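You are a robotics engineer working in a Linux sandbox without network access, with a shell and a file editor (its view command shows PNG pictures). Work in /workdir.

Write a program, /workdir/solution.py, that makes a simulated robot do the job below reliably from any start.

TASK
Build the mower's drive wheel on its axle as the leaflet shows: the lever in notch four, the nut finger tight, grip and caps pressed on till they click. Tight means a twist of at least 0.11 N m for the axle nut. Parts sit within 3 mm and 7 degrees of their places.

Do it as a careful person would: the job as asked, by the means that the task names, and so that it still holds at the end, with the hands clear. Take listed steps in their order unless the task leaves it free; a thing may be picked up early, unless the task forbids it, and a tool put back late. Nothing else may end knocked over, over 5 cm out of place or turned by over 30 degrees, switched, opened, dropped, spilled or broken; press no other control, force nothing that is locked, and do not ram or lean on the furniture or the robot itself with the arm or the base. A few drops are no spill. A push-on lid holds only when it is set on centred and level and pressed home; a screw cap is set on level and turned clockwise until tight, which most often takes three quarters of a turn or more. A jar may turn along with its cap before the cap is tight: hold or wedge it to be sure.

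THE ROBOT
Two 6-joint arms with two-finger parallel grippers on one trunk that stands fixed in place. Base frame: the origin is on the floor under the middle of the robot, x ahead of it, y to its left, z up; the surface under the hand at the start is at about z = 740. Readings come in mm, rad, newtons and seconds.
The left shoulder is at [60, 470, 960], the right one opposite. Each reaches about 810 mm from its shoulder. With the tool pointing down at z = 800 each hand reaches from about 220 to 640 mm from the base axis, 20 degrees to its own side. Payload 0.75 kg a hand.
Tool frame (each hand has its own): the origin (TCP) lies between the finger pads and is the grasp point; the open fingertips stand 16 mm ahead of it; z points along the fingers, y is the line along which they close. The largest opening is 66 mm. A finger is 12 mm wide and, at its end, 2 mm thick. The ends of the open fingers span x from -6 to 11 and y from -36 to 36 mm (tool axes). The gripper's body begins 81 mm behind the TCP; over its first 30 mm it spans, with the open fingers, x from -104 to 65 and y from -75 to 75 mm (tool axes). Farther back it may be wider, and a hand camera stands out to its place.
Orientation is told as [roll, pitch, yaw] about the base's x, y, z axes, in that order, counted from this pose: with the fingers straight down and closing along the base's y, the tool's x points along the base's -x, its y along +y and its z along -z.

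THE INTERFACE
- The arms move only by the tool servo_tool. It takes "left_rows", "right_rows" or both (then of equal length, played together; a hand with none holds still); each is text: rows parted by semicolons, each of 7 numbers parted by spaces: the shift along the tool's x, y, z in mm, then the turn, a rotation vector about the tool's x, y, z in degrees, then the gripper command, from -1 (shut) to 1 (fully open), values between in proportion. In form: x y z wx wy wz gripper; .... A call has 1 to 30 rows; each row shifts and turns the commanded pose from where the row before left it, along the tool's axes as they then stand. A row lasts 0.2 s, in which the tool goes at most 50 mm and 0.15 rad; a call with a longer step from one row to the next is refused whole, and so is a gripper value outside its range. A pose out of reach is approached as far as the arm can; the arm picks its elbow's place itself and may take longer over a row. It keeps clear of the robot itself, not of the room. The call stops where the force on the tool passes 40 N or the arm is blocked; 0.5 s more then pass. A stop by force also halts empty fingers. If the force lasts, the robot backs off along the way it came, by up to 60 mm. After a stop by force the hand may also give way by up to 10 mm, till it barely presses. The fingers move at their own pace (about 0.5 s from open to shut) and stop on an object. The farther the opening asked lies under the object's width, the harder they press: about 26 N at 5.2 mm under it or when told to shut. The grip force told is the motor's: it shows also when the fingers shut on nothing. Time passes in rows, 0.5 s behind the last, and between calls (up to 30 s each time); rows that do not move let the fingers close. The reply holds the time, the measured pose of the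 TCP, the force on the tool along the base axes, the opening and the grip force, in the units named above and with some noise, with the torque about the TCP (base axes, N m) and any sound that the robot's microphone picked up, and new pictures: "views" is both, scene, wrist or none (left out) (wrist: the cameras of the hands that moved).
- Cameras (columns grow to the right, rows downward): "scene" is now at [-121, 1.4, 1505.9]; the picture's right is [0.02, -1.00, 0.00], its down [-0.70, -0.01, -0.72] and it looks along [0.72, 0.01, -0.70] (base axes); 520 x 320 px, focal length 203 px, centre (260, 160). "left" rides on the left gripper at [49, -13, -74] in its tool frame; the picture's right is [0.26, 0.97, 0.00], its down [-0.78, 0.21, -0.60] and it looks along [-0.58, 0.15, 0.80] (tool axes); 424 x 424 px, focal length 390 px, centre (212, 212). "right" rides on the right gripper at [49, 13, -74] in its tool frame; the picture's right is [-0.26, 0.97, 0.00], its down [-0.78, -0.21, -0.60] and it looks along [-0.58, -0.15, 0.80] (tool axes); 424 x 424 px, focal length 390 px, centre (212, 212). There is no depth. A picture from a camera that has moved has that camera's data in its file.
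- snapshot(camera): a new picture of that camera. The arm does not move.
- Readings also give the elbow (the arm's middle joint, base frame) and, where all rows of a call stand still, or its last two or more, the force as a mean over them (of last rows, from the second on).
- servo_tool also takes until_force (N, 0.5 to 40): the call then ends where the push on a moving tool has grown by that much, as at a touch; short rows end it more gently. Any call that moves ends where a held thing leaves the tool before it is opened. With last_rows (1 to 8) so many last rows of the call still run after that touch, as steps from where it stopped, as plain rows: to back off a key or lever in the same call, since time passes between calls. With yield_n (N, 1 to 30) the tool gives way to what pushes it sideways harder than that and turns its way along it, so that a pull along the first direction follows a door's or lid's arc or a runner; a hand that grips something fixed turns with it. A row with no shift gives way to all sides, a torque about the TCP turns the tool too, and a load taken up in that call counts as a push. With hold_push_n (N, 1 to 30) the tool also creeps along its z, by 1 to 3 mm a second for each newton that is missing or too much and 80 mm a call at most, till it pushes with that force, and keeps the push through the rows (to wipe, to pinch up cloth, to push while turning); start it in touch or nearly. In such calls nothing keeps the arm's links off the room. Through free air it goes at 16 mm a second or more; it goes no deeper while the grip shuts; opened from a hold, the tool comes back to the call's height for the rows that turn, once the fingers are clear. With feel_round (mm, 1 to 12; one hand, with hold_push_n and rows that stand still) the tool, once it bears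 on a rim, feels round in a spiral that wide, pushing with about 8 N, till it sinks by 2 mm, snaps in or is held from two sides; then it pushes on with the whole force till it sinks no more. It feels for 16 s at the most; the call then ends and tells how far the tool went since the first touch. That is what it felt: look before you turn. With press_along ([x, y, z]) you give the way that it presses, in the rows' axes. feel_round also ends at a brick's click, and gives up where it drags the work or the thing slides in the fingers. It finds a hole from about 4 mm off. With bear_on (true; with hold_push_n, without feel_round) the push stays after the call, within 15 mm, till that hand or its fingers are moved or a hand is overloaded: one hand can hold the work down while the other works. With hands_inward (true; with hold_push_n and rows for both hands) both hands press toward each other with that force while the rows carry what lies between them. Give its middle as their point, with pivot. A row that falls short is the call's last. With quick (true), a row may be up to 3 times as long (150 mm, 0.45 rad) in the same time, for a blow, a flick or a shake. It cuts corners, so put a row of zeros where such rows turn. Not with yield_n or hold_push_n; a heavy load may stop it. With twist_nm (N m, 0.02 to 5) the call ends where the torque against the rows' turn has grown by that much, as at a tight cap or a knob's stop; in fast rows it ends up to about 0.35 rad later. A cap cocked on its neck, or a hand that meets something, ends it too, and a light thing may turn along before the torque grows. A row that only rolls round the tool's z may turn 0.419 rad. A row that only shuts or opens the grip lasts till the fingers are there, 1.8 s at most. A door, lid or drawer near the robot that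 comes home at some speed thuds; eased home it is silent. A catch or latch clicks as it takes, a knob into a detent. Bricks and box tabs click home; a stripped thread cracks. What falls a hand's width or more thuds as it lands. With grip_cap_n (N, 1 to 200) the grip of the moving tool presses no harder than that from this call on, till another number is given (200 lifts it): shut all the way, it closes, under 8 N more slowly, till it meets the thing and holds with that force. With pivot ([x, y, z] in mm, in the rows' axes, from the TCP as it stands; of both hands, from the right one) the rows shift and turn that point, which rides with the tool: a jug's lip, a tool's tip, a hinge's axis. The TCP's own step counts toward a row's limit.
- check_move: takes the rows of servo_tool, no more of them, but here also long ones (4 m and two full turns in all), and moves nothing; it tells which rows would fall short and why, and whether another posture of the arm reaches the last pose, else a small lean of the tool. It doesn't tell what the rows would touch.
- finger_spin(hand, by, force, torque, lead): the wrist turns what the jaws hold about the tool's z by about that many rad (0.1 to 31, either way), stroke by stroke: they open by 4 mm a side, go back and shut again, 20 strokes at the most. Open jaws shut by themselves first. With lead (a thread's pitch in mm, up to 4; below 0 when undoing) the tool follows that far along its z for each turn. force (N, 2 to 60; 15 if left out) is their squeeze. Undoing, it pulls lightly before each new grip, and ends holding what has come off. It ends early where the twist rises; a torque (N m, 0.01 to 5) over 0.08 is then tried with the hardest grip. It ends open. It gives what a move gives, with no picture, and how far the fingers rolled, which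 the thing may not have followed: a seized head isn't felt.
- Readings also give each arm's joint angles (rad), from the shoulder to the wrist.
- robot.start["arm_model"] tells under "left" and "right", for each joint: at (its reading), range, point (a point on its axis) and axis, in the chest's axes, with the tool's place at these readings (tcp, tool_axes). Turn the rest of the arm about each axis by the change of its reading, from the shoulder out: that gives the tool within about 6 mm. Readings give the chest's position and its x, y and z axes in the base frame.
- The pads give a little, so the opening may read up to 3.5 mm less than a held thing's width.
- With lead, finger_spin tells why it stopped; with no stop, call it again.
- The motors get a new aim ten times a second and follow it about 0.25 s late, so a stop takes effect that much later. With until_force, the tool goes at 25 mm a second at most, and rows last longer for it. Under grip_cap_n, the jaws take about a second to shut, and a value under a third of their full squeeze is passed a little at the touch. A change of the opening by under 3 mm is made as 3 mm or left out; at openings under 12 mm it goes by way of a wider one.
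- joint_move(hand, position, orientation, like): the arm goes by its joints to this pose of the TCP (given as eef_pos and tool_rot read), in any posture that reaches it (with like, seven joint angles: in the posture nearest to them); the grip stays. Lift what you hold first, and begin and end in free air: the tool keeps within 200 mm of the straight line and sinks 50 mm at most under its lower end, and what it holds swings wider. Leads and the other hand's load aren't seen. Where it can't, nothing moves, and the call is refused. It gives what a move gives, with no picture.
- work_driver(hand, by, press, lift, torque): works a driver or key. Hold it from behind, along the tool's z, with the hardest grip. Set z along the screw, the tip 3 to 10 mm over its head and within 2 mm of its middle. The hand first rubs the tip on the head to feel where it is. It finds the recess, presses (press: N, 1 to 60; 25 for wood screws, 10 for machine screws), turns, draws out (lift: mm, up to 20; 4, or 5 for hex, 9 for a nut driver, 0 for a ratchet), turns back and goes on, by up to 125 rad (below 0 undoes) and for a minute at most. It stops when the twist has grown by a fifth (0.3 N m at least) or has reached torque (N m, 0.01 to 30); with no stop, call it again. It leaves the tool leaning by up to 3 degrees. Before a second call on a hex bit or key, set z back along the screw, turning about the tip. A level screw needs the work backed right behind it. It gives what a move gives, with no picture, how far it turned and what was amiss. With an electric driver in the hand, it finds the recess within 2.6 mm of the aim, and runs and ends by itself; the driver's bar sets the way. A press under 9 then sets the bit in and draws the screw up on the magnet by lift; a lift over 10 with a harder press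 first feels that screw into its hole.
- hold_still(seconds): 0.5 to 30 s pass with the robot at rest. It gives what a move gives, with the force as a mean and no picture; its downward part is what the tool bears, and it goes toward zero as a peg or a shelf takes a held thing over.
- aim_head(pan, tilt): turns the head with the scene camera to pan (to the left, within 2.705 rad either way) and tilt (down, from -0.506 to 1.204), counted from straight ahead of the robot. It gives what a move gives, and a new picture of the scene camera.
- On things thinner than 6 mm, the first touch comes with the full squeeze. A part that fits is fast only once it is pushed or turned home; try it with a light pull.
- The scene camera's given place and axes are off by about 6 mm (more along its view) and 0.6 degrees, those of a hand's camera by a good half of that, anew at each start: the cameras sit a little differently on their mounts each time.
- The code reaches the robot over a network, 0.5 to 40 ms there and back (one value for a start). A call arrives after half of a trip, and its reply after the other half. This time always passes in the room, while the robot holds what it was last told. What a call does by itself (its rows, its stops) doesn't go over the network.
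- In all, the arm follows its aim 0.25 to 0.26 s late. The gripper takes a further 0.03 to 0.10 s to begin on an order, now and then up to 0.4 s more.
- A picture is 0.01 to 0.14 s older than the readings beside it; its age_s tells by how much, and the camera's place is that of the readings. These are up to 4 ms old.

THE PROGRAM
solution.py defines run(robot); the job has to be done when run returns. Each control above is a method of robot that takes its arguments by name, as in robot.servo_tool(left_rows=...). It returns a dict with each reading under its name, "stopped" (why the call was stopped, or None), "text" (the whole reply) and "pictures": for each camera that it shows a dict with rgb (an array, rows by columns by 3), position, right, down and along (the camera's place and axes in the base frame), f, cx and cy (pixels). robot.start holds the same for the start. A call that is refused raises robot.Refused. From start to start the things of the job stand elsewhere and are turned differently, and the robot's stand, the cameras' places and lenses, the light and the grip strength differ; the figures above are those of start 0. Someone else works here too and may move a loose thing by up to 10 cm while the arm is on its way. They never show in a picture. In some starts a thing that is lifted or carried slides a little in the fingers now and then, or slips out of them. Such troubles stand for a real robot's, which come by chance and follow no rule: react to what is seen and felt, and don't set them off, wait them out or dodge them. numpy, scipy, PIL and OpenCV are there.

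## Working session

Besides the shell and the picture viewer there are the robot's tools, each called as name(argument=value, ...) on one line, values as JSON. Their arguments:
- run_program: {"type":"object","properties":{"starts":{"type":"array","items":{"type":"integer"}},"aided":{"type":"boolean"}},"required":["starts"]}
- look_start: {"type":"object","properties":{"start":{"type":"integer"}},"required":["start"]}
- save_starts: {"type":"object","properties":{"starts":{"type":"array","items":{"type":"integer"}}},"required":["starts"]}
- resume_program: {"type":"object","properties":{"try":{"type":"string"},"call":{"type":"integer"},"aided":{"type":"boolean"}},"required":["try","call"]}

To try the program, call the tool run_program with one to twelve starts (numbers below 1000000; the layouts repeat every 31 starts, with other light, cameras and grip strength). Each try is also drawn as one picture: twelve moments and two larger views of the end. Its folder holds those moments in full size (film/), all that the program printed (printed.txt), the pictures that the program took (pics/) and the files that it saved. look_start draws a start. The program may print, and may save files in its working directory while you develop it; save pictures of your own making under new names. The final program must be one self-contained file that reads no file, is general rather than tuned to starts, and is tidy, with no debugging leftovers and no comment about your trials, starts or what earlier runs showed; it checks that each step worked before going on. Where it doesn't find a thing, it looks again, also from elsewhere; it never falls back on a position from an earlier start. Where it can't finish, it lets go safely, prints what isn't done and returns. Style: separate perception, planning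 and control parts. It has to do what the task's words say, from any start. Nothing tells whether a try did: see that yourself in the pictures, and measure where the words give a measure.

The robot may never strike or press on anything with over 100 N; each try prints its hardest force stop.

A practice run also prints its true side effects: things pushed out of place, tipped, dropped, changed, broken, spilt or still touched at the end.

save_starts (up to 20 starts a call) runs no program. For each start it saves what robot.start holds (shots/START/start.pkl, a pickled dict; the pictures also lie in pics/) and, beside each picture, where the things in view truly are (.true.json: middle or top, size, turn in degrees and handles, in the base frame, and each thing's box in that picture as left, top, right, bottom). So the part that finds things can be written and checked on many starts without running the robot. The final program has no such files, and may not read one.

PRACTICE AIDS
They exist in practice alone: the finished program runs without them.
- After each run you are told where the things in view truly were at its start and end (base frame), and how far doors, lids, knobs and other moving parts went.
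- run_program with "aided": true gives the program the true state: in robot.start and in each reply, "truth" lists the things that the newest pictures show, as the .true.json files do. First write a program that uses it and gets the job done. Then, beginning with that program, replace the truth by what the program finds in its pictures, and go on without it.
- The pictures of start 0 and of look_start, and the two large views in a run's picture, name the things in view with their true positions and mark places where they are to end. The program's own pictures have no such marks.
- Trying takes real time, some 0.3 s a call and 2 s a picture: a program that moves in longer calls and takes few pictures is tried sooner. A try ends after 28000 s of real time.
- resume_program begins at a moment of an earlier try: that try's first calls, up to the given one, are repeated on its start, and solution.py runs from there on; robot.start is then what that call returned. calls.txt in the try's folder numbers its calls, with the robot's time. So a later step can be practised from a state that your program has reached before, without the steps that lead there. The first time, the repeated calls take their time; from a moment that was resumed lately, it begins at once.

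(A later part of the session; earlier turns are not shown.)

```bash
cd /workdir && cat src/35_bench.py && cat src/40_plan.py
```

```text
# ====================================================================== perception: what is where

class Part:
    """A loose part."""

    def __init__(self, rest, T):
        self.kind, self.rest = rest.kind, rest
        self.mark = Mark(pose((*T[:2, 3], TABLE), turn_z(heading(T))))
        self.failed_grasps = []

    @property
    def pose(self):
        return self.mark.pose @ self.rest.frame

    @property
    def middle(self):
        return carry(self.mark.pose, self.rest.middle)

    @property
    def bulk(self):
        return [bulk.placed(self.mark.pose) for bulk in self.rest.bulk]


class Bench:
    """The fixture with what is built on it, the loose parts, and the stretch of table known to be there.

    `built` holds, for each step whose part is on its shaft, that part's pose in the fixture's frame.
    """

    CELL = 20.0

    def __init__(self, gauges, fixture, board):
        self.survey = Survey(gauges)
        self.fixture = Mark(fixture, weights(15, 15, 0.1, 0.0005, 0.0005, 0.1))
        self.board = board
        self.parts, self.stands, self.built = [], [], {}
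        x, y = grid(np.arange(-210, 351, self.CELL), np.arange(-520, 521, self.CELL))
        cells = fixture[:3, 3] + np.c_[x, y, 0 * x]
        self.cells = cells[(np.min([bulk.gaps(cells) for bulk in self.obstacles()], axis=0) > 0) & (cells[:, 0] < 780)]
        self.is_table = np.zeros(len(self.cells), bool)

    def obstacles(self, *without):
        """The room that everything takes, but for some parts or steps.

        The board was seen by the scene camera alone, and is as far off as the fixture was in that picture.
        """
        frame = self.fixture.pose
        board = shifted(self.board, (frame - self.fixture.expected)[:3, 3])
        bulks = OWN_STAND + [BOARD_BULK.placed(board)] + [bulk.placed(frame) for bulk in FIXTURE_BULK + OFF_LIMITS]
        bulks += [bulk.placed(frame @ T) for step, T in self.built.items() if step not in without
                  for bulk in step.kind.bulk]
        return bulks + [bulk for part in self.parts + self.stands if part not in without for bulk in part.bulk]

    def assembly(self, *without):
        """The built parts as bodies that may hide something."""
        return [(step.kind.shape, self.fixture.pose @ T) for step, T in self.built.items() if step not in without]

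    def bodies(self, without=None):
        return [(FIXTURE, self.fixture.pose), *self.assembly(without),
                *((part.rest.shape, part.mark.pose) for part in self.parts if part is not without
                  and part.kind.height > 30)]

    def missing(self):
        kinds = [step.kind for step in STEPS if step not in self.built]
        for part in self.parts:
            if part.kind in kinds:
                kinds.remove(part.kind)
        return kinds

    def seat(self, step):
        """A step's seat in the fixture's frame; the grip goes where the lever has truly come to lie."""
        if step.kind is GRIP:
            return pose((*carry(self.built[STEPS[0]], (LEVER_POST, 0, 0))[:2], step.seat[2, 3]))
        return step.seat

    def sight_fixture(self, view, at_work, in_hand=()):
        """The fixture's pose as this picture has it; once the wheel is home and hides it, the wheel tells."""
        wheel = [step for step in self.built if step.kind is WHEEL and step is not at_work]
        shape = Shape(*FIXTURE.solids, *(Placed(WHEEL.shape, self.built[step]) for step in wheel))
        fit = fit_edges(view, shape, self.fixture.pose, weights(0.5, 0.5, 0.3, 0.002, 0.002, 0.003),
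                        bodies=[*self.assembly(*wheel), *in_hand])
        note("  fixture", round(fit.support, 2), fit.count, offset(fit.pose, self.fixture.pose) * (1, 1, 1, 57, 57, 57))  #D
        return fit.pose if fit.support > 0.5 and fit.count > 60 else self.fixture.pose

    def note_table(self, view):
        self.is_table |= shows_table(view, self.cells)[0] & in_good_sight(view.camera, view, self.cells)

    def note(self, part, find):
        self.survey.add(find.view, part.mark, find.fit, min(80, 2 * part.kind.radius))

    def admit(self, find, others=()):
        part = Part(find.rest, find.fit.pose)
        self.parts.append(part)
        for other in {find, *others}:
            gap = offset(other.fit.pose, find.fit.pose)
            if other.rest is find.rest and norm(gap[:3]) < 5 and (abs(gap[5]) < 0.1 or not find.rest.period):
                self.note(part, other)
        self.is_table |= np.min([bulk.gaps(self.cells) for bulk in part.bulk], axis=0) < self.CELL
        return part

    def remove(self, part, taken=False):
        self.parts.remove(part)
        if part.rest.stays and taken:
            self.stands.append(part)

    def confirm(self, part, view, reach=8):
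        """Whether the picture shows the part where it was; if so, the picture refines its place."""
        find = examine(view, part.rest, part.mark.pose, reach, self.bodies(part), least_share=0.2)
        note('  confirm', round(find.fit.support, 2), round(find.score, 2), offset(find.fit.pose, part.mark.pose)[:3])  #D
        show(view, [(part.rest.shape, find.fit.pose)])  #D
        moved = offset(find.fit.pose, part.mark.pose)
        if find.score < np.interp(norm(moved[:3]), (2, 4), (FAINT, DOUBTFUL + 0.05)):
            return False
        if part.kind.keyed and abs(moved[5]) > 0.2:
            return False
        self.note(part, find)
        self.survey.solve()
        return True


def in_good_sight(camera, view, cells):
    """Which cells of the table a camera at this pose shows well, if its fingers stand as in `view`."""
    local = carry(inverse(camera), cells)
    depth, away = np.maximum(local[:, 2], 1), np.linalg.norm(local, axis=1)
    open_by = sample(view.openness, local[:, :2] / depth[:, None] * view.focal + view.centre)
    return (open_by > 18 * view.focal / depth) & (away < 430) & (camera[2, 3] - TABLE > 0.64 * away)


def fit_held(view, kind, expected, bodies=()):
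    """The pose of a part in the fingers; it may have slid, or tipped about the line on which they close."""
    frame = block_diag(*[view.tool[:3, :3]] * 2)
    prior = frame @ weights(1.2, 0.6, 1.2, 0.015, 0.03, 0.015) @ frame.T
    pivot = view.tool @ pose((3, 0, 14))
    own_turn = np.r_[0, 0, 0, expected[:3, 2]]
    if kind.period and kind is not NUT:
        prior -= 0.98 * np.outer(prior @ own_turn, prior @ own_turn) / (own_turn @ prior @ own_turn)
    best = fit_edges(view, kind.shape, expected, prior, bodies=bodies, reaches=(8, 5, 3, 2, 1.5))
    for enough, tips in ((SURE, [0, -8, 8, -18, 18, -30, 30]), (DOUBTFUL, [-42, 42, -54, 54, -66, 66, -80, 80])):
        for tip in np.radians(tips if best.support < enough else []):
            start = seek(view, kind.shape, pivot @ pose(R=turn_y(tip)) @ inverse(pivot) @ expected, 30, bodies)
            fit = fit_edges(view, kind.shape, start, prior / 9, bodies=bodies)
            if fit.support > best.support + 0.04:
                best = fit
    return best


def fit_built(view, kind, seat, highest, bodies):
    """The pose of a part that is on its shaft, anywhere from its seat up to `highest` above it, level or cocked."""
    turns = np.arange(4) * kind.period / 4 if kind.period and not kind.keyed else [0.0]
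    rises, best = np.arange(0, highest + 1, 2.0), Fit(seat)
    level = [[shifted(seat, rise * UP) @ pose(R=turn_z(turn)) for turn in turns] for rise in rises]
    middle = pose(kind.height * UP * (0.9 if kind is WHEEL else 0.5))
    angles = [0.11] if kind.wide else [0.25] + [0.8] * kind.flat
    tilts = [middle @ pose(R=rotation((*axis, 0))) @ inverse(middle) for angle in angles for axis in arc(angle, 0, 315, 8)]
    cocked = [[shifted(seat, rise * UP) @ tilt for tilt in tilts] for rise in rises[1::2]]
    for groups, spread, handicap in ((level, 0.4, 0), (cocked, 1.2, 0.07)):
        prior = weights(spread, spread, 3, 0.06, 0.06, 0.1)
        for starts in groups:
            if best.support > SURE + 0.08 - handicap:
                break
            for start in starts:
                fit = fit_edges(view, kind.shape, start, prior, bodies=bodies,
                                reaches=(9, 6, 3, 1.5) if kind.wide and handicap else (4, 2.5, 1.5))
                if fit.support - handicap > best.support + 0.02:
                    best = replace(fit, support=fit.support - handicap)
    return best


def fit_nut(view, T, bodies):
    """The pose of the nut, level on its thread at about T and turned any way."""
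    fits = [fit_edges(view, NUT.shape, T @ pose(R=turn_z(turn)), weights(0.5, 0.5, 0.8, 0.003, 0.003, 0.2),
                      bodies=bodies) for turn in (0, FLAT / 3, -FLAT / 3)]
    return max(fits, key=lambda fit: fit.support)


# ====================================================================== planning: room and reach

LEAST_BEND = 0.2
JOINT_LOW = np.array([-2.1, -1.3, LEAST_BEND + 0.21, -2.4, 0.2, -3.0])
JOINT_HIGH = np.array([2.1, 1.205, 2.85, 2.4, 2.15, 3.0])
JOINT_RESERVE = np.array([0.1, 0.065, 0.15, 0.2, 0.1, 0.15])
JOINT_ARMS = np.array([600, 600, 500, 330, 330, 300])


def rim_points(x0, x1, y0, y1, z, spacing):
    corners = np.array(oblong(x0, x1, y0, y1), float)
    sides = [np.linspace(a, b, math.ceil(norm(b - a) / spacing), endpoint=False)
             for a, b in zip(corners, np.roll(corners, -1, 0))]
    return np.c_[np.vstack(sides), np.full(sum(map(len, sides)), z)]


def hand_points(*openings):
    """Points on the gripper in the tool's frame, at one opening or more, and the room that each is to keep."""
    table = np.array(FINGER + ((-80, -25, 23.5, 7, 42),))[::-1]
    finger = np.vstack([rim_points(*(np.interp(z, table[:, 0], column) for column in table.T[1:]), z, spacing)
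                        for z, spacing in ((16.3, 4), (11, 5), (4, 6), (-5, 8), (-16, 10), (-28, 12), (-40, 12),
                                           (-52, 12), (-66, 14), (-80, 14))])
    finger = np.vstack([finger + (0, opening / 2, 0) for opening in openings])
    body = [rim_points(-35, 35, -75, 75, z, 16) for z in (-81, -120)]
    body += [rim_points(-104, -60, -24, 24, -81, 15), rim_points(-104, -60, -24, 24, -135, 24),
             rim_points(36, 65, -28, 28, -62, 15), rim_points(36, 65, -28, 28, -92, 28),
             rim_points(-40, 40, -40, 40, -200, 40)]
    points = np.vstack([finger, finger * (1, -1, 1), *body])
    return points, np.interp(-points[:, 2], (-16.3, 0, 40, 80), (0, 1.5, 4, 7))


def finger_points(opening, spare):
    """Points that lie `spare` outside the fingers' ends, and the room that each is to keep."""
    table = np.array(FINGER)[::-1]
    rims = []
    for z in (16.3, 8, -4):
        x0, x1, y0, y1 = (np.interp(z, table[:, 0], column) for column in table.T[1:])
        rims.append(rim_points(x0 - spare, x1 + spare, y0, y1 + spare, z - 0.6 * spare, 5))
    finger = np.vstack(rims) + (0, opening / 2, 0)
    return np.vstack([finger, finger * (1, -1, 1)]), np.zeros(2 * len(finger))


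def clearance(poses, points, room, obstacles):
    """For each pose, the least gap of the points to the table and the obstacles, less the room they keep."""
    placed = carry(poses, points)
    least = (placed[..., 2] - TABLE - room).min(-1)
    low, high = placed.reshape(-1, 3).min(0) - 30, placed.reshape(-1, 3).max(0) + 30
    for thing in obstacles:
        if thing.top > low[2] and np.all((thing.at > low[:2] - thing.radius) & (thing.at < high[:2] + thing.radius)):
            least = np.minimum(least, (thing.gaps(placed) - room).min(-1))
    return least


def in_reach(q, reserve=1.0):
    return ((q > JOINT_LOW + reserve * JOINT_RESERVE) & (q < JOINT_HIGH - reserve * JOINT_RESERVE)).all(-1)


def strain(q):
    """How awkward a posture is: a stretched elbow, a straight wrist, joints near their ends."""
    return (np.maximum(0, 0.9 - q[..., 2]) * 3 + np.maximum(0, 0.6 - q[..., 4]) * 3
            + np.maximum(0, abs(q[..., 5]) - 2.2) + 0.15 * abs(q[..., 3]))


def viewpoints(gauge, target, distances, obstacles):
    """Postures whose camera sees the target between the open fingers, and how far off plumb each looks at it.

    In each of them the fingers also have room to shut.
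    """
    turn, lean, distance = grid(np.radians(np.arange(-150, 151, 15)), np.radians(np.arange(-35, 41, 7.5)), distances)
    R = tool_axes(gauge.linkage.bearing(target) + turn, lean)
    eye = gauge.mount[:3, 3]
    sight = unit((0, 0, 8) - eye)
    poses = pose(target - R @ eye - R @ sight * distance[:, None], R)
    q = gauge.linkage.joints(poses)
    good = in_reach(q)
    if good.any():
        good[good] = clearance(poses[good], *hand_points(0, OPENING / 2, OPENING), obstacles) > 12
    return q[good], np.arccos(-(R @ sight)[good, 2]), distance[good]


def spread_out(postures, first, count):
    """Postures as unlike each other as can be, in an order that keeps the way short."""
    chosen = [first]
    while len(chosen) < count:
        apart = np.linalg.norm((postures[:, None] - np.array(chosen)) * (2, 2, 2, 1, 1.5, 0.7), axis=-1).min(1)
        chosen.append(postures[np.argmax(apart)])
    tour = [chosen.pop(0)]
    while chosen:
        tour.append(chosen.pop(int(np.argmin([abs((q - tour[-1]) * JOINT_ARMS).max() for q in chosen]))))
    return tour


def eased(length, step):
    """Shares of a way, from rest to rest, with no step longer than `step`."""
    count = max(1, math.ceil(length / step))
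    speeds = np.minimum(1, (np.minimum(np.arange(count + 2), np.arange(count + 2)[::-1]) + 1) / 2)
    return np.cumsum(speeds) / speeds.sum() if count > 1 else np.array([1.0])


def joint_line(start, goal, step):
    return start + (goal - start) * eased(abs((goal - start) * JOINT_ARMS).max(), step)[:, None]


def straight_line(linkage, start, goal, step):
    change = offset(goal, start)
    shares = eased(max(norm(change[:3]), norm(change[3:]) * 200), step)
    return linkage.joints(np.array([nudged(start, change * share) for share in shares]), LEAST_BEND)


def route(linkage, start, goal, points, room, obstacles, step=40.0):
    """Joint angles from one posture to another: straight up as far as needed, across, and straight down."""
    ends = linkage.tool(np.array([start, goal]))
    needed = np.clip(clearance(ends, points, room, obstacles).min() - 2, 3, 14)
    far = norm(ends[1, :2, 3] - ends[0, :2, 3]) > 120
    least = np.maximum(0, TABLE + 58 - carry(ends, points)[..., 2].min(1)) * far
    for height in (0, *(TABLE + np.arange(50, 330, 25))):
        rises = np.maximum(least, height - ends[:, 2, 3])
        if height and np.all(rises == least):
            continue
        over = shifted(ends, rises[:, None] * UP)
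        across = linkage.joints(over, LEAST_BEND)
        if clearance(linkage.tool(joint_line(*across, 12)), points, room, obstacles).min() > needed:
            break
    legs = [straight_line(linkage, ends[0], over[0], step * 0.6)] if rises[0] > 1 else []
    legs.append(joint_line(*across, step))
    if rises[1] > 1:
        legs.append(straight_line(linkage, over[1], ends[1], step * 0.6))
    return np.vstack(legs)
```

```bash
cd /workdir && sed -n 1,380p src/70_job.py
```

```text
# ====================================================================== control: handling the parts

class Lost(Trouble):
    """A part has to be looked for, beginning at `near`."""

    def __init__(self, message, near):
        super().__init__(message)
        self.near = np.array([near[0], near[1], TABLE])


class Stuck(Trouble):
    """A part lies so that the fingers can't take it."""

    def __init__(self, part):
        super().__init__(f"there is no way to take the {part.kind.name}")
        self.part = part


class Missing(Trouble):
    """A part has been looked for in vain."""


class Hand:
    """An arm while it handles one part."""

    def __init__(self, scout, side, kind):
        self.scout, self.bench, self.rig, self.kind = scout, scout.bench, scout.rig, kind
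        self.arm = scout.use(side)
        self.held, self.clearest = None, 0.0

    @property
    def part_pose(self):
        return self.arm.tool @ self.held

    def grips(self):
        return -5 < self.arm.width - self.kind.width < 3.5

    def check_grip(self):
        if not self.grips():
            where, self.held = self.part_pose[:3, 3], None
            raise Lost(f"the {self.kind.name} is not in the fingers, which stand at {self.arm.width:.0f} mm", where)

    def must(self, done):
        if not done:
            if self.held is not None:
                self.check_grip()
            raise Trouble(f"the {self.arm.side} arm was stopped: {self.arm.stop}")

    def widest(self, tool):
        """The widest opening that there is room for at a pose."""
        for opening in (OPENING, 56, 46):
            if opening > self.kind.width + 12 and clearance(tool[None], *hand_points(opening), self.bench.obstacles())[0] > 5:
                return opening
        return min(OPENING, self.kind.width + 12)

    def lower(self, goal, over):
        """Brings the fingertips down to a pose from `over` above it, and lines them up on the way."""
        arm, tip = self.arm, np.array([3.15, 0, 16.3])
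        self.must(arm.slide(shifted(goal, over * UP), 8))
        if over > 14:
            self.must(arm.slide(shifted(goal, 7 * UP), 4))
        arm.line_up(tip, carry(goal, tip), 1.0)
        for _ in range(3):
            self.must(arm.dip(tip, carry(goal, tip)[2]))
            note("    lower", offset(arm.tool, goal)[:3], arm.load)  #D
            if abs(carry(arm.tool, tip)[2] - carry(goal, tip)[2]) < 1.0 or arm.load > 6:
                break

    def take(self, T, tool, floor=TABLE):
        """Shuts the fingers, with the tool at this pose, on a part that lies at T.

        A flat part on a floor is caught only by fingertips that bear on that floor.
        """
        arm, kind = self.arm, self.kind
        points = hand_points(kind.width)[0]
        lowest = points[np.argmin(carry(tool, points)[:, 2])]
        tool = shifted(tool, max(0, floor + 0.1 - carry(tool, lowest)[2]) * UP)
        arm.set_opening(kind.width + 2 * FINGER_GAP)
        self.lower(tool, max(8, min(25, kind.height - kind.low + 5)))
        if kind.flat and T[2, 3] < floor + 1:
            arm.press(tool, lowest * (1, 0, 1), 8)
            T = shifted(T, (carry(arm.tool, lowest)[2] - floor) * UP)
        self.shut(T)
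        note("  shut", kind.name, arm.width, "off", offset(self.held, inverse(tool) @ T) * (1, 1, 1, 57, 57, 57))  #D

    def shut(self, T):
        self.arm.set_opening(0)
        self.held = inverse(self.arm.tool) @ T
        self.held[1, 3] -= carry(self.held, (self.kind.at, 0, self.kind.low))[1]

    def pick(self, part, move):
        arm = self.arm
        hover = shifted(part.pose @ move.frame @ move.grasp, 40 * UP)
        arm.opening = self.widest(hover)
        self.scout.travel(arm, arm.linkage.joints(hover), picture=True)
        if not self.bench.confirm(part, arm.view(), 22):
            self.bench.remove(part)
            raise Lost(f"the {self.kind.name} is not where it was", part.middle)
        part.failed_grasps.append((arm.side, hover[:3, :3]))
        T = part.pose @ move.frame
        self.take(T, shifted(T @ move.grasp, -2 * UP * (abs(T[2, 2]) < 0.5)), TABLE + part.rest.floor)
        self.bench.remove(part, taken=self.grips())
        self.check_grip()
        self.must(arm.slide(shifted(arm.tool, 7 * UP), 3, free=False))
        aside = way_out(self.kind, self.part_pose, self.bench.obstacles()) * self.kind.wide
        if aside.any():
            self.must(arm.slide(shifted(arm.tool, aside), 4, free=False))
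        self.must(arm.slide(shifted(arm.tool, 30 * UP), 8, picture=True))
        self.look()

    def look(self):
        """Sees how the part sits in the fingers now."""
        self.check_grip()
        view = self.arm.view()
        fit = fit_held(view, self.kind, view.tool @ self.held, [(FIXTURE, self.bench.fixture.pose)])
        note("  held", round(fit.support, 2), fit.count, self.arm.width, offset(inverse(view.tool) @ fit.pose, self.held) * (1, 1, 1, 57, 57, 57))  #D
        show(view, [(self.kind.shape, fit.pose), (FIXTURE, self.bench.fixture.pose)])  #D
        keep('held', view, self.kind, view.tool @ self.held, self.bench, self.rig)  #D
        self.clearest = max(self.clearest, fit.support)
        if fit.support > 0.35:
            self.held = inverse(view.tool) @ fit.pose
        elif fit.support < 0.6 * self.clearest:
            raise Trouble(f"the {self.kind.name} no longer shows where it was in the fingers")
        if wrong_way_round(view, self.kind, view.tool @ self.held) > 0.12:
            self.held = self.held @ upside_down(self.kind).frame
            raise Trouble(f"the {self.kind.name} is the wrong way round in the fingers")
        return view

    def bring(self, target, lift):
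        """Carries the part to `lift` above the target; returns the target as it is turned to suit the arm."""
        for _ in range(3):
            turned = best_turn(self.arm.linkage, self.kind, target, self.held, self.bench.obstacles(), lift)
            if turned is None:
                raise Trouble(f"the {self.kind.name} sits askew in the fingers")
            before, arm = self.held, self.arm
            over = shifted(turned, lift * UP) @ inverse(self.held)
            climb = over[2, 3] - arm.tool[2, 3]
            if self.kind is WHEEL and climb > 10 and held_out(arm.linkage, over) > held_out(arm.linkage, arm.tool):
                self.rise(climb + 5)
            try:
                self.scout.travel(arm, arm.linkage.joints(over), held_points(self.kind, self.held), picture=True)
            finally:
                self.check_grip()
            view = self.look()
            change = offset(self.held, before)
            if norm(change[:3]) < 4 and angle_between(self.held[:3, 2], before[:3, 2]) < 0.07:
                break
        if not self.kind.keyed:
            turned = turned @ pose(R=turn_z(rotvec(turned[:3, :3].T @ self.part_pose[:3, :3])[2]))
        return turned, view

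    def release(self):
        self.arm.set_opening(self.kind.width + 8)
        self.held = None

    def rise(self, by):
        self.must(self.arm.slide(shifted(self.arm.tool, by * UP), 8))

    def rise_over(self, height):
        """Goes straight up till the fingers, and what they hold, are above this height."""
        points = hand_points(self.arm.opening)[0] if self.held is None else held_points(self.kind, self.held)
        self.rise(max(5, TABLE + height - carry(self.arm.tool, points)[:, 2].min()))

    def set_down(self, target, rest):
        """Puts the part on the table, to be taken anew."""
        arm = self.arm
        goal = self.bring(target, 25)[0] @ inverse(self.held)
        self.must(arm.slide(shifted(goal, 5 * UP), 6))
        self.must(arm.slide(shifted(goal, -1.5 * UP), 2.5, free=False))
        place = self.part_pose
        arm.relax()
        self.release()
        self.rise(40)
        arm.opening = self.widest(arm.tool)
        arm.play([], 2, picture=True)
        part = Part(rest, place if rest.frame[2, 2] > 0.5 else pose(
            carry(place, (0, 0, self.kind.height / 2)), turn_z(math.atan2(place[1, 2], place[0, 2]))))
        self.bench.parts.append(part)
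        if not self.bench.confirm(part, arm.view(), 22):
            self.bench.remove(part)
            raise Lost(f"the {self.kind.name} is not where it was put", part.middle)

    def push_along(self, start, end):
        self.arm.opening = 0
        self.scout.travel(self.arm, self.arm.linkage.joints(shifted(start, 40 * UP)))
        self.lower(start, 18)
        self.must(self.arm.slide(end, 3, free=False))
        self.rise(40)

    def back_off(self):
        """Frees the hand after something went wrong; what it holds goes back on the table."""
        self.arm.relax()
        if self.held is None or not self.grips():
            self.held = None
            self.arm.set_opening(max(self.arm.width, self.kind.width) + 8)
            self.rise_over(AXLE_TOP + 10)
            return
        self.rise_over(AXLE_TOP + 10)
        self.look()
        kind = LEVER if self.kind is LEVER_BY_POST else self.kind
        for rest in [upright(kind)] + [on_side(kind)] * (not kind.wide):
            place = spare_place(self.arm.linkage, self.bench, rest, self.held)
            if place is not None:
                self.set_down(place, rest)
                return
        raise Trouble(f"there is nowhere to put the {self.kind.name}")

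    def let_go(self):
        """Lowers what the hand holds till it bears on something, free table if that can be; returns the place."""
        arm = self.arm
        arm.relax()
        if self.held is not None and self.part_pose[2, 3] > TABLE + AXLE_TOP:
            plain = grasp(self.kind, 0.0, 0.15)
            place = spare_place(arm.linkage, self.bench, upright(self.kind), inverse(plain))
            if place is not None:
                with suppress(Trouble):
                    self.scout.travel(arm, arm.linkage.joints(shifted(place @ plain, 60 * UP)), held_points(self.kind, self.held))
        for _ in range(40 * (self.held is not None)):
            before = arm.tool[2, 3]
            if not arm.slide(shifted(arm.tool, -8 * UP), 3, free=False) or arm.tool[2, 3] > before - 2.5:
                break
        place = arm.tool[:3, 3]
        arm.relax()
        self.release()
        arm.slide(shifted(arm.tool, 50 * UP), 8)
        return place


class Fitter(Hand):
    """An arm while it builds in the part of one step. Heights count from the table."""

    def __init__(self, scout, side, step):
        super().__init__(scout, side, step.kind)
        self.step, self.seat = step, None

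    @property
    def height(self):
        return self.part_pose[2, 3] - TABLE

    @property
    def home(self):
        return self.step.seat[2, 3]

    def tool_for(self, height, turn=0.0):
        """The tool's pose with the part on its shaft's axis at this height."""
        return shifted(self.seat @ pose(R=turn_z(turn)), (height - self.home) * UP) @ inverse(self.held)

    def report(self, tag):  #D
        note("  " + tag, round(self.height, 1), offset(self.part_pose, self.seat) * (1, 1, 1, 57, 57, 57), np.array(self.rig.reading[self.arm.side + "_contact_force"]), self.arm.width, self.rig.reading["clock"])  #D
        peek(self)  #D

    def approach(self):
        """Brings the part over its shaft."""
        bench, step = self.bench, self.step
        seat, view = self.bring(bench.fixture.pose @ bench.seat(step), step.depth + 18)
        fixture = bench.sight_fixture(view, step, [(self.kind.shape, view.tool @ self.held)])
        self.seat = pose(carry(fixture, bench.seat(step)[:3, 3]), seat[:3, :3])
        self.must(self.arm.slide(self.tool_for(step.ledges[0] + 9), 4))

    def retake(self, tool):
        """Takes a part that is on its shaft but not in its seat, and frees it."""
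        arm, bench, step = self.arm, self.bench, self.step
        T = levelled(bench.fixture.pose @ bench.built[step])
        arm.opening = self.kind.width + 2 * FINGER_GAP
        self.scout.travel(arm, arm.linkage.joints(shifted(tool, max(25, TABLE + step.ledges[0] + 10 - T[2, 3]) * UP)))
        self.take(T, tool)
        self.look()
        del bench.built[step]
        self.seat = bench.fixture.pose @ bench.seat(step)
        if not self.kind.keyed:
            self.seat = pose(self.seat[:3, 3], T[:3, :3])
        elif abs(wrap(heading(self.seat) - heading(self.part_pose))) > 0.5:
            raise Trouble(f"the {self.kind.name} is turned far from its place")
        if step.key and self.height < step.key + 3:
            self.must(arm.slide(shifted(arm.tool, (step.key + 3 - self.height) * UP), 3, free=False))
        self.wiggle(self.height + 3, 0.05 if self.kind.keyed else 0.3)
        self.look()

    def pass_ledge(self, ledge):
        """Lowers the part past a ledge: by sight first, then by feel."""
        arm, free = self.arm, ledge == self.step.ledges[0]
        turn = (lambda: wrap(heading(self.seat) - heading(self.part_pose))) if self.kind.keyed else None
        for attempt in range(6):
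            if self.height < ledge - 1.8:
                return
            if attempt:
                self.must(arm.slide(self.tool_for(ledge + 7), 4, free=False, picture=True))
                self.look()
            self.must(arm.slide(self.tool_for(ledge + 3.5), 4, free=free))
            arm.line_up(self.held[:3, 3], (*self.seat[:2, 3], TABLE + ledge), 0.6, turn, rounds=6 if free else 2)
            self.must(arm.dip(self.held[:3, 3], TABLE + ledge - 4, free=False))
            self.report("dipped %d" % ledge)  #D
            if self.height > ledge - 1.8:
                self.must(arm.slide(self.tool_for(ledge - 3), 1.5, free=False))
                self.report("slid")  #D
            if self.height > ledge - 1.8 and attempt:
                arm.feel(2 + 0.5 * attempt)
                self.look()
                self.report("felt")  #D
        if self.height > ledge - 1.8:
            raise Trouble(f"the {self.kind.name} does not go onto its shaft")

    def wiggle(self, height, angle):
        """Turns the part to and fro while it bears lightly on its way to this height."""
        start = self.height
        turns = angle * np.sin(np.linspace(0, 1.5 * TURN, 25)[1:]) * np.linspace(1, 0.6, 24)
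        heights = np.interp(range(24), (0, 3, 23), (start, height, height))
        self.must(self.arm.follow(self.arm.linkage.joints(np.array(list(map(self.tool_for, heights, turns))), LEAST_BEND), free=False))
        self.report("wiggled")  #D

    def thread(self):
        """Takes the part down its shaft, as far as it goes without force."""
        arm, step = self.arm, self.step
        for ledge in step.ledges:
            self.pass_ledge(ledge)
        if step.key:
            if self.height > step.key + 2:
                self.must(arm.slide(self.tool_for(step.key + 1), 4, free=False))
            self.wiggle(max(self.home, min(self.height, step.key) - 2.5), 0.05)
        goal, stalls = self.home + step.short, 0
        while self.height > goal + 1 and stalls < 2:
            before = self.height
            if stalls and not self.kind.keyed:
                self.wiggle(max(goal - 1.5, before - 6), 0.15)
            else:
                self.must(arm.slide(self.tool_for(max(goal - 1.5, before - 8)), 3, free=False))
                self.report("down")  #D
            stalls = stalls + 1 if self.height > before - 2.5 else 0

    def fit_on(self):
        """Takes the held part from over its shaft as far down as it goes, and the hand away."""
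        step, bench = self.step, self.bench
        self.thread()
        if self.kind.keyed and self.height > step.key + 10:
            raise Trouble(f"the {self.kind.name} sticks {self.height - self.home:.0f} mm above its seat")
        if self.kind is WHEEL:
            self.arm.press(self.tool_for(self.height), self.held[:3, 3], 20)
        self.arm.relax()
        self.pass_ledge(step.ledges[-1])
        height, turn = self.height, heading(self.part_pose) - heading(bench.fixture.pose)
        self.release()
        bench.built[step] = pose((*bench.seat(step)[:2, 3], height), turn_z(turn))
        self.rise_over(max(step.ledges[0], height + self.kind.height) + 10)


class Tamper(Hand):
    """An arm while it presses a part home with its fingertips."""

    def __init__(self, scout, side, step):
        super().__init__(scout, side, step.kind)
        self.step = step

    def get_over(self, axes, tip):
        """Brings the fingertips over the part; returns the middle of its top and the level way to the axle."""
        arm, bench, step = self.arm, self.bench, self.step
        top = np.r_[bench.seat(step)[:2, 3], bench.built[step][2, 3] + self.kind.height]
        over = np.r_[top[:2], max(top[2] + 20, step.ledges[0] + 10)]
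        arm.opening = self.kind.width + 8 if step.tamp else 0
        self.scout.travel(arm, arm.linkage.joints(pose(carry(bench.fixture.pose, over), axes) @ pose(-tip)), picture=True)
        fixture = bench.sight_fixture(arm.view(), step)
        return carry(fixture, top), fixture[:3, :3] @ unit(-top * (1, 1, 0))

    def press_home(self, axes, tip):
        """The grip sits beyond the plate's edge, so it is pressed toward the axle too, lest the lever tips."""
        arm, step, clicks = self.arm, self.step, self.rig.clicks
        top, inward = self.get_over(axes, tip)
        inward = inward * (self.kind is GRIP)
        tool = pose(top + 2 * inward, axes) @ pose(-tip)
        above = 4 + self.kind.radius * math.sin(tilt_of(self.bench.built[step]))
        self.must(arm.slide(shifted(tool, (above + 6) * UP), 6))
        self.must(arm.slide(shifted(tool, above * UP), 3))
        arm.line_up(tip, carry(tool, tip), 0.7)
        if carry(arm.tool, tip)[2] < top[2] + above - 2.5:
            self.must(arm.dip(tip, top[2] + above))
        arm.set_opening(step.tamp)
        if arm.width > step.tamp + 3:
            raise Trouble(f"the fingers have caught the {self.kind.name} instead of coming down on it")
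        for _ in range(12):
```

```bash
cd /workdir && sed -n 380,720p src/70_job.py
```

```text
        for _ in range(12):
            before = carry(arm.tool, tip)[2]
            self.must(arm.slide(shifted(tool, (before - 6 - top[2]) * UP), 3, free=False))
            note("  tamp", carry(arm.tool, tip) - top, arm.load, arm.width, arm.side, "lean", round(57 * math.asin(tool[2, 0])))  #D
            if arm.load > 4.5 or carry(arm.tool, tip)[2] > before - 1.5:
                break
        arm.press(tool, tip, 35, lambda: self.rig.clicks > clicks, 0.4 * inward - UP)
        note("  tamped", carry(arm.tool, tip)[2] - self.kind.height - TABLE, step.seat[2, 3])  #D
        arm.relax()
        self.rise(4)
        if step.tamp:
            arm.set_opening(self.kind.width + 8)
        self.rise_over(max(step.ledges[0], step.seat[2, 3] + self.kind.height) + 10)


class Screwer(Hand):
    """An arm while it turns the nut down, stroke by stroke. Headings fall as the nut turns clockwise."""

    PROOF, FIRM = 0.15, 0.24

    def __init__(self, scout, step, sweep):
        super().__init__(scout, sweep.side, NUT)
        self.step, self.sweep = step, sweep
        self.nut = levelled(self.bench.fixture.pose @ self.bench.built[step])
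        self.grasp = grasp(NUT, 0.0, sweep.lean)

    @property
    def height(self):
        return self.nut[2, 3] - TABLE

    @property
    def turn(self):
        """The heading of the tool, counted as the sweep counts it."""
        middle = (self.sweep.first + self.sweep.last) / 2
        return middle + wrap(heading(self.arm.tool @ inverse(self.grasp)) - middle)

    def tool_at(self, turn, rise=0.0):
        return pose(self.nut[:3, 3] + rise * UP, turn_z(turn)) @ self.grasp

    def swing_to(self, goal, rises, pace, **options):
        """Swings the tool round the axle, while its height over the nut goes from the one rise to the other."""
        start = self.turn
        tools = [self.tool_at(start + (goal - start) * share, np.interp(share, (0, 1), rises))
                 for share in eased(abs(goal - start), pace)]
        return self.arm.follow(self.arm.linkage.joints(np.array(tools), LEAST_BEND), **options)

    def see_nut(self, trust):
        """Takes the nut's turn from the picture, and its place with this much trust."""
        view = self.arm.view()
        fit = fit_nut(view, self.nut, self.bench.bodies(self.step))
        note("    nut", round(fit.support, 2), fit.count, offset(fit.pose, self.nut) * (1, 1, 1, 57, 57, 57), fit.pose[2, 3] - TABLE)  #D
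        show(view, [(NUT.shape, fit.pose)])  #D
        truth(self.rig, NUT.name)  #D
        if fit.support > DOUBTFUL:
            turn = heading(self.nut) + wrap(heading(fit.pose) - heading(self.nut), FLAT)
            self.nut = pose(self.nut[:3, 3] + trust * (fit.pose - self.nut)[:3, 3], turn_z(turn))
        self.bench.built[self.step] = inverse(self.bench.fixture.pose) @ self.nut

    def flat_before(self, turn):
        """The nearest heading, not beyond this one by much, at which the fingers lie on the nut's flats."""
        return min(turn, turn + 0.2 - (turn + 0.2 - heading(self.nut)) % FLAT)

    def get_over(self):
        arm, bench = self.arm, self.bench
        arm.opening = Sweep.OPENING
        self.scout.travel(arm, arm.linkage.joints(self.tool_at(self.flat_before(self.sweep.first), 24)), picture=True)
        self.nut[:2, 3] = bench.sight_fixture(arm.view(), self.step)[:2, 3]
        self.see_nut(0.5)
        self.must(self.swing_to(self.flat_before(self.sweep.first), (24, 14), 0.14))

    def take_flats(self):
        arm, tip = self.arm, fingertip(self.sweep.lean)[0]
        start = self.flat_before(self.sweep.first)
        rise = carry(arm.tool, tip)[2] - carry(self.tool_at(start), tip)[2]
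        self.must(self.swing_to(start, (rise, max(rise, 1.0) if rise > 5 else 1.0), 0.14))
        for spare in (0, 1.5, 3):
            goal = self.tool_at(start, spare)
            if rise > 5 or spare or norm((carry(arm.tool, tip) - carry(goal, tip))[:2]) > 2:
                self.lower(goal, 8 if rise > 5 else 3)
            elif carry(arm.tool, tip)[2] > carry(goal, tip)[2] + 1:
                self.must(arm.dip(tip, carry(goal, tip)[2]))
            arm.set_opening(0)
            if self.grips():
                return
            arm.set_opening(Sweep.OPENING)
        raise Trouble("the fingers do not get hold of the nut on the axle")

    def stroke(self, most, pace, twist):
        """Turns the nut by `most`, or till the sweep ends or the twist is reached.

        Returns how far the picture shows it to have turned, and whether it held the twist.
        """
        arm, start, was = self.arm, self.turn, heading(self.nut)
        angle, drop = min(most, start - self.sweep.last), THREAD_PITCH / TURN
        self.swing_to(start - angle, (-2.5, -2.5 - drop * angle), pace, free=False, twist_nm=twist)
        turned, stop = max(0.0, start - self.turn), arm.stop
        note("  stroke", round(57.3 * start), round(57.3 * turned), twist, self.rig.reading[arm.side + "_wrist_torque"], np.array(self.rig.reading[arm.side + "_contact_force"]), arm.width, self.height)  #D
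        arm.relax()
        arm.opening = Sweep.OPENING
        arm.play([], 3, picture=True)
        self.nut = pose(self.nut[:3, 3] - drop * turned * UP, turn_z(start - turned))
        self.see_nut(0.35)
        return turned - (turned + 0.35 + heading(self.nut) - was) % FLAT + 0.35, "torque" in (stop or "")

    def tighten(self):
        """Whether the nut has come to stand fast against a twist that is more than enough.

        The last strokes are short, so that a nut which stays behind doesn't look like one that has turned.
        """
        self.get_over()
        proven, stands, last_stretch, top = False, 0, 0.0, self.height
        for count in range(80):
            self.take_flats()
            nearly_home = self.height < self.step.seat[2, 3] + 1.6
            if proven or stands or last_stretch > 1.5 * TURN:
                advance, held = self.stroke(0.55, 0.04, self.FIRM if proven else self.PROOF)
            else:
                advance, held = self.stroke(TURN, 0.08 if nearly_home else 0.13, self.PROOF)
            proven = nearly_home and (held or proven and advance < 0.4)
            stands = stands + 1 if advance < 0.15 else 0
            last_stretch += advance * nearly_home
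            note("    advance", round(57.3 * advance), stands, proven)  #D
            if stands >= (2 if proven else 4) or count == 14 and self.height > top - 2.5:
                break
        self.rise_over(AXLE_TOP + 12)
        return proven and stands >= 2


# ====================================================================== the job

def misfit(step, seat, found):
    """What is wrong with how a part sits; None if nothing is."""
    if found[2, 3] - seat[2, 3] > 2.5:
        return f"stands {found[2, 3] - seat[2, 3]:.0f} mm above its seat"
    if tilt_of(found) > 0.09:
        return "sits cocked"
    if step.kind.keyed and abs(wrap(heading(found) - heading(seat))) > 0.08:
        return "is turned from its place"
    return None


def can_be_driven(step, found):
    """Whether a part is so far on its shaft that pressing or screwing takes it home."""
    if step.tight or step.kind is NUT:
        return found[2, 3] < step.ledges[-1] - 1.5 and tilt_of(found) < (0.35 if step.tight else 0.15)
    return step.tamp is not None


class Job:
    """Takes the leaflet's steps in their order, and checks each before it goes on."""

    def __init__(self, robot):
        self.rig = Rig(robot)
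        self.scout, self.hand = Scout(self.rig), None
        self.linkages = [arm.linkage for arm in self.rig.arms.values()]

    @property
    def bench(self):
        return self.scout.bench

    def survey(self):
        self.scout.find_fixture()
        self.scout.hunt(self.scout.calibrate("left") + self.scout.calibrate("right"))

    def plan(self, step, parts, keep_off=()):
        plans = [(part, next_move(self.linkages, self.bench, part, step, keep_off)) for part in parts]
        plans = [(part, move) for part, move in plans if move]
        if not parts:
            raise Missing(f"the {step.kind.name} is not found")
        if not plans:
            raise Stuck(parts[0])
        part, move = min(plans, key=lambda plan: plan[1].cost)
        note(step.kind.name, move.side, "cost", round(move.cost, 1), "lean", np.degrees(math.asin(move.grasp[2, 0])).round(), "via", None if move.rest is None else move.target[:3, 3])  #D
        return part, move

    def shift(self, part, move):
        self.hand = Hand(self.scout, move.side, move.hold)
        self.hand.pick(part, move)
        self.hand.set_down(move.target, move.rest)

    def nudge(self, part):
        """Pushes a part that can't be taken as it lies, and finds it again."""
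        plan = toppling_push if part.kind is LEVER and part.rest.lying else freeing_push
        choice = plan(self.linkages, self.bench, part)
        if choice is None:
            raise Trouble(f"there is no way to push the {part.kind.name} free")
        self.hand = Hand(self.scout, choice[0], part.kind)
        self.hand.push_along(*choice[1:])
        self.hand = None
        self.bench.remove(part)
        self.scout.hunt(near=part.middle)

    def clear_way(self, step, *stops):
        """Moves aside the parts that this step's part would cover or hem in, at its seat or at other poses."""
        bench = self.bench
        coming = [bulk.placed(T) for T in (bench.fixture.pose @ bench.seat(step), *stops) for bulk in step.kind.bulk]
        for part in list(bench.parts):
            if part.kind is not step.kind and in_the_way(self.linkages, bench, part, coming):
                later = next(later for later in STEPS if later.kind is part.kind and later not in bench.built)
                self.shift(*self.plan(later, [part], coming))

    def fetch(self, step):
        """Brings a step's part over its shaft, by way of other places on the table if need be."""
        for lever in [part for part in self.bench.parts if part.kind is LEVER and part.rest.lying]:
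            self.nudge(lever)
        self.clear_way(step)
        for _ in range(4):
            part, move = self.plan(step, [part for part in self.bench.parts if part.kind is step.kind])
            if move.rest is None:
                self.hand = Fitter(self.scout, move.side, step)
                self.hand.pick(part, move)
                self.hand.approach()
                return
            if step.kind is WHEEL:
                self.clear_way(step, move.target)
            self.shift(part, move)
        raise Trouble(f"the {step.kind.name} does not come within reach of its seat")

    def retake(self, step, tried):
        choice = second_grasp(self.linkages, self.bench, step, tried)
        if choice is None:
            raise Trouble(f"there is no way to take the {step.kind.name} on its shaft")
        self.hand = Fitter(self.scout, choice[0], step)
        self.hand.retake(choice[1])

    def tamp(self, step):
        choice = tamping_pose(self.linkages, self.bench, step, self.scout.busy)
        if choice is None:
            raise Trouble(f"there is no way to press the {step.kind.name}")
        self.hand = Tamper(self.scout, choice[0], step)
        self.hand.press_home(*choice[1:])

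    def screw(self, step, tried):
        sweep = best_sweep(self.linkages, self.bench, step, tried)
        if sweep is None:
            raise Trouble("there is no way to turn the nut")
        note("  sweep", sweep.side, np.degrees([sweep.lean, sweep.first, sweep.last]))  #D
        tried.append(sweep)
        self.hand = Screwer(self.scout, step, sweep)
        return self.hand.tighten()

    def free_hand(self):
        """Gets the working hand empty and clear; returns the place where a part was lost on the way, if any."""
        hand, self.hand, near = self.hand, None, None
        for _ in range(3 * (hand is not None)):
            try:
                hand.back_off()
                return near
            except Lost as lost:
                near = lost.near
            except Trouble as trouble:
                print(trouble)
        return hand and np.r_[hand.let_go()[:2], TABLE]

    def recover(self, step, troubles):
        """Frees the hand, and finds again whatever is no longer known to be anywhere.

        The more has gone wrong, the more it takes to believe that the part is on its shaft.
        After every other trouble, a part on the table is looked for anew: it may not lie as it seemed to.
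        """
        bench, near, views = self.bench, self.free_hand(), []
        if isinstance(troubles[-1], Stuck) and len(troubles) % 2:
            self.nudge(troubles[-1].part)
            return
        near = getattr(troubles[-1], "near", None) if near is None else near
        if near is None and step not in bench.built and len(troubles) % 2 == 0:
            for part in [part for part in bench.parts if part.kind is step.kind]:
                bench.remove(part)
                near = part.middle
        seat = carry(bench.fixture.pose, bench.seat(step)[:3, 3] * (1, 1, 0))
        if step in bench.built or step.kind in bench.missing() and (near is None or norm(near - seat) < 40):
            views = self.scout.inspect(step, min(SURE, DOUBTFUL + 0.05 * len(troubles)))
        if bench.missing():
            self.scout.hunt(views, seat if near is None else near)

    def build(self, step):
        """Works at one step till its part is seen in its seat, and has clicked or is tight if it is to."""
        bench, clicks = self.bench, self.rig.clicks
        closings, sweeps, troubles, drives = [], [], [], 0
        for _ in range(12):
            try:
                self.hand = None
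                if step not in bench.built:
                    self.fetch(step)
                elif drives >= 3 or not can_be_driven(step, bench.built[step]):
                    self.retake(step, closings)
                if self.hand:
                    closings.append(self.hand.arm.tool[:3, 1])
                    self.hand.fit_on()
                    drives = 0
                drives += 1
                fast = step.kind is not NUT or self.screw(step, sweeps)
                if step.tamp is not None and (drives > 1 or step.tight and not (step.clicks and self.rig.clicks > clicks)):
                    self.tamp(step)
                self.hand = None
                self.scout.inspect(step, FAINT + 0.05)
                if step not in bench.built:
                    raise Trouble(f"the {step.kind.name} does not show on its shaft")
                fault = misfit(step, bench.seat(step), bench.built[step])
                if not fault and step.clicks and self.rig.clicks == clicks and drives < 3:
                    fault = "has not clicked"
                if not fault and fast:
                    bench.built[step] = pose(bench.seat(step)[:3, 3], turn_z(heading(bench.built[step])))
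                    return
                print(f"the {step.kind.name} {fault or 'is not tight yet'}")
            except Trouble as trouble:
                print(trouble)
                troubles.append(trouble)
                if sum(isinstance(trouble, Missing) for trouble in troubles) > 2:
                    raise
                with suppress(Trouble):
                    self.recover(step, troubles)
        raise Trouble(f"the {step.kind.name} could not be seated")

    def withdraw(self):
        """Lets go of whatever is held, and takes the hands away."""
        with suppress(Trouble, self.rig.robot.Refused):
            self.free_hand()
        with suppress(Trouble, self.rig.robot.Refused):
            self.scout.use(None)


def run(robot):
    #F job, left = Job(robot), list(STEPS)
    job = resumed(robot) or Job(robot)  #D
    left = [step for step in STEPS[:LAST] if not job.bench or step not in job.bench.built][:MOST]  #D
    try:
        if not job.bench:  #D
            job.survey()  #D
        #F job.survey()
        while left:
            job.hand = None  #D
            checkpoint(job, left[0].kind.name)  #D
            meddle(job, left[0])  #D
            job.build(left[0])
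            left.pop(0)
    except (Trouble, robot.Refused) as trouble:
        print(f"Stopping: {trouble}")
    job.withdraw()
    print("Not done: " + ", ".join(step.kind.name for step in left) if left else "The wheel is built.")
```

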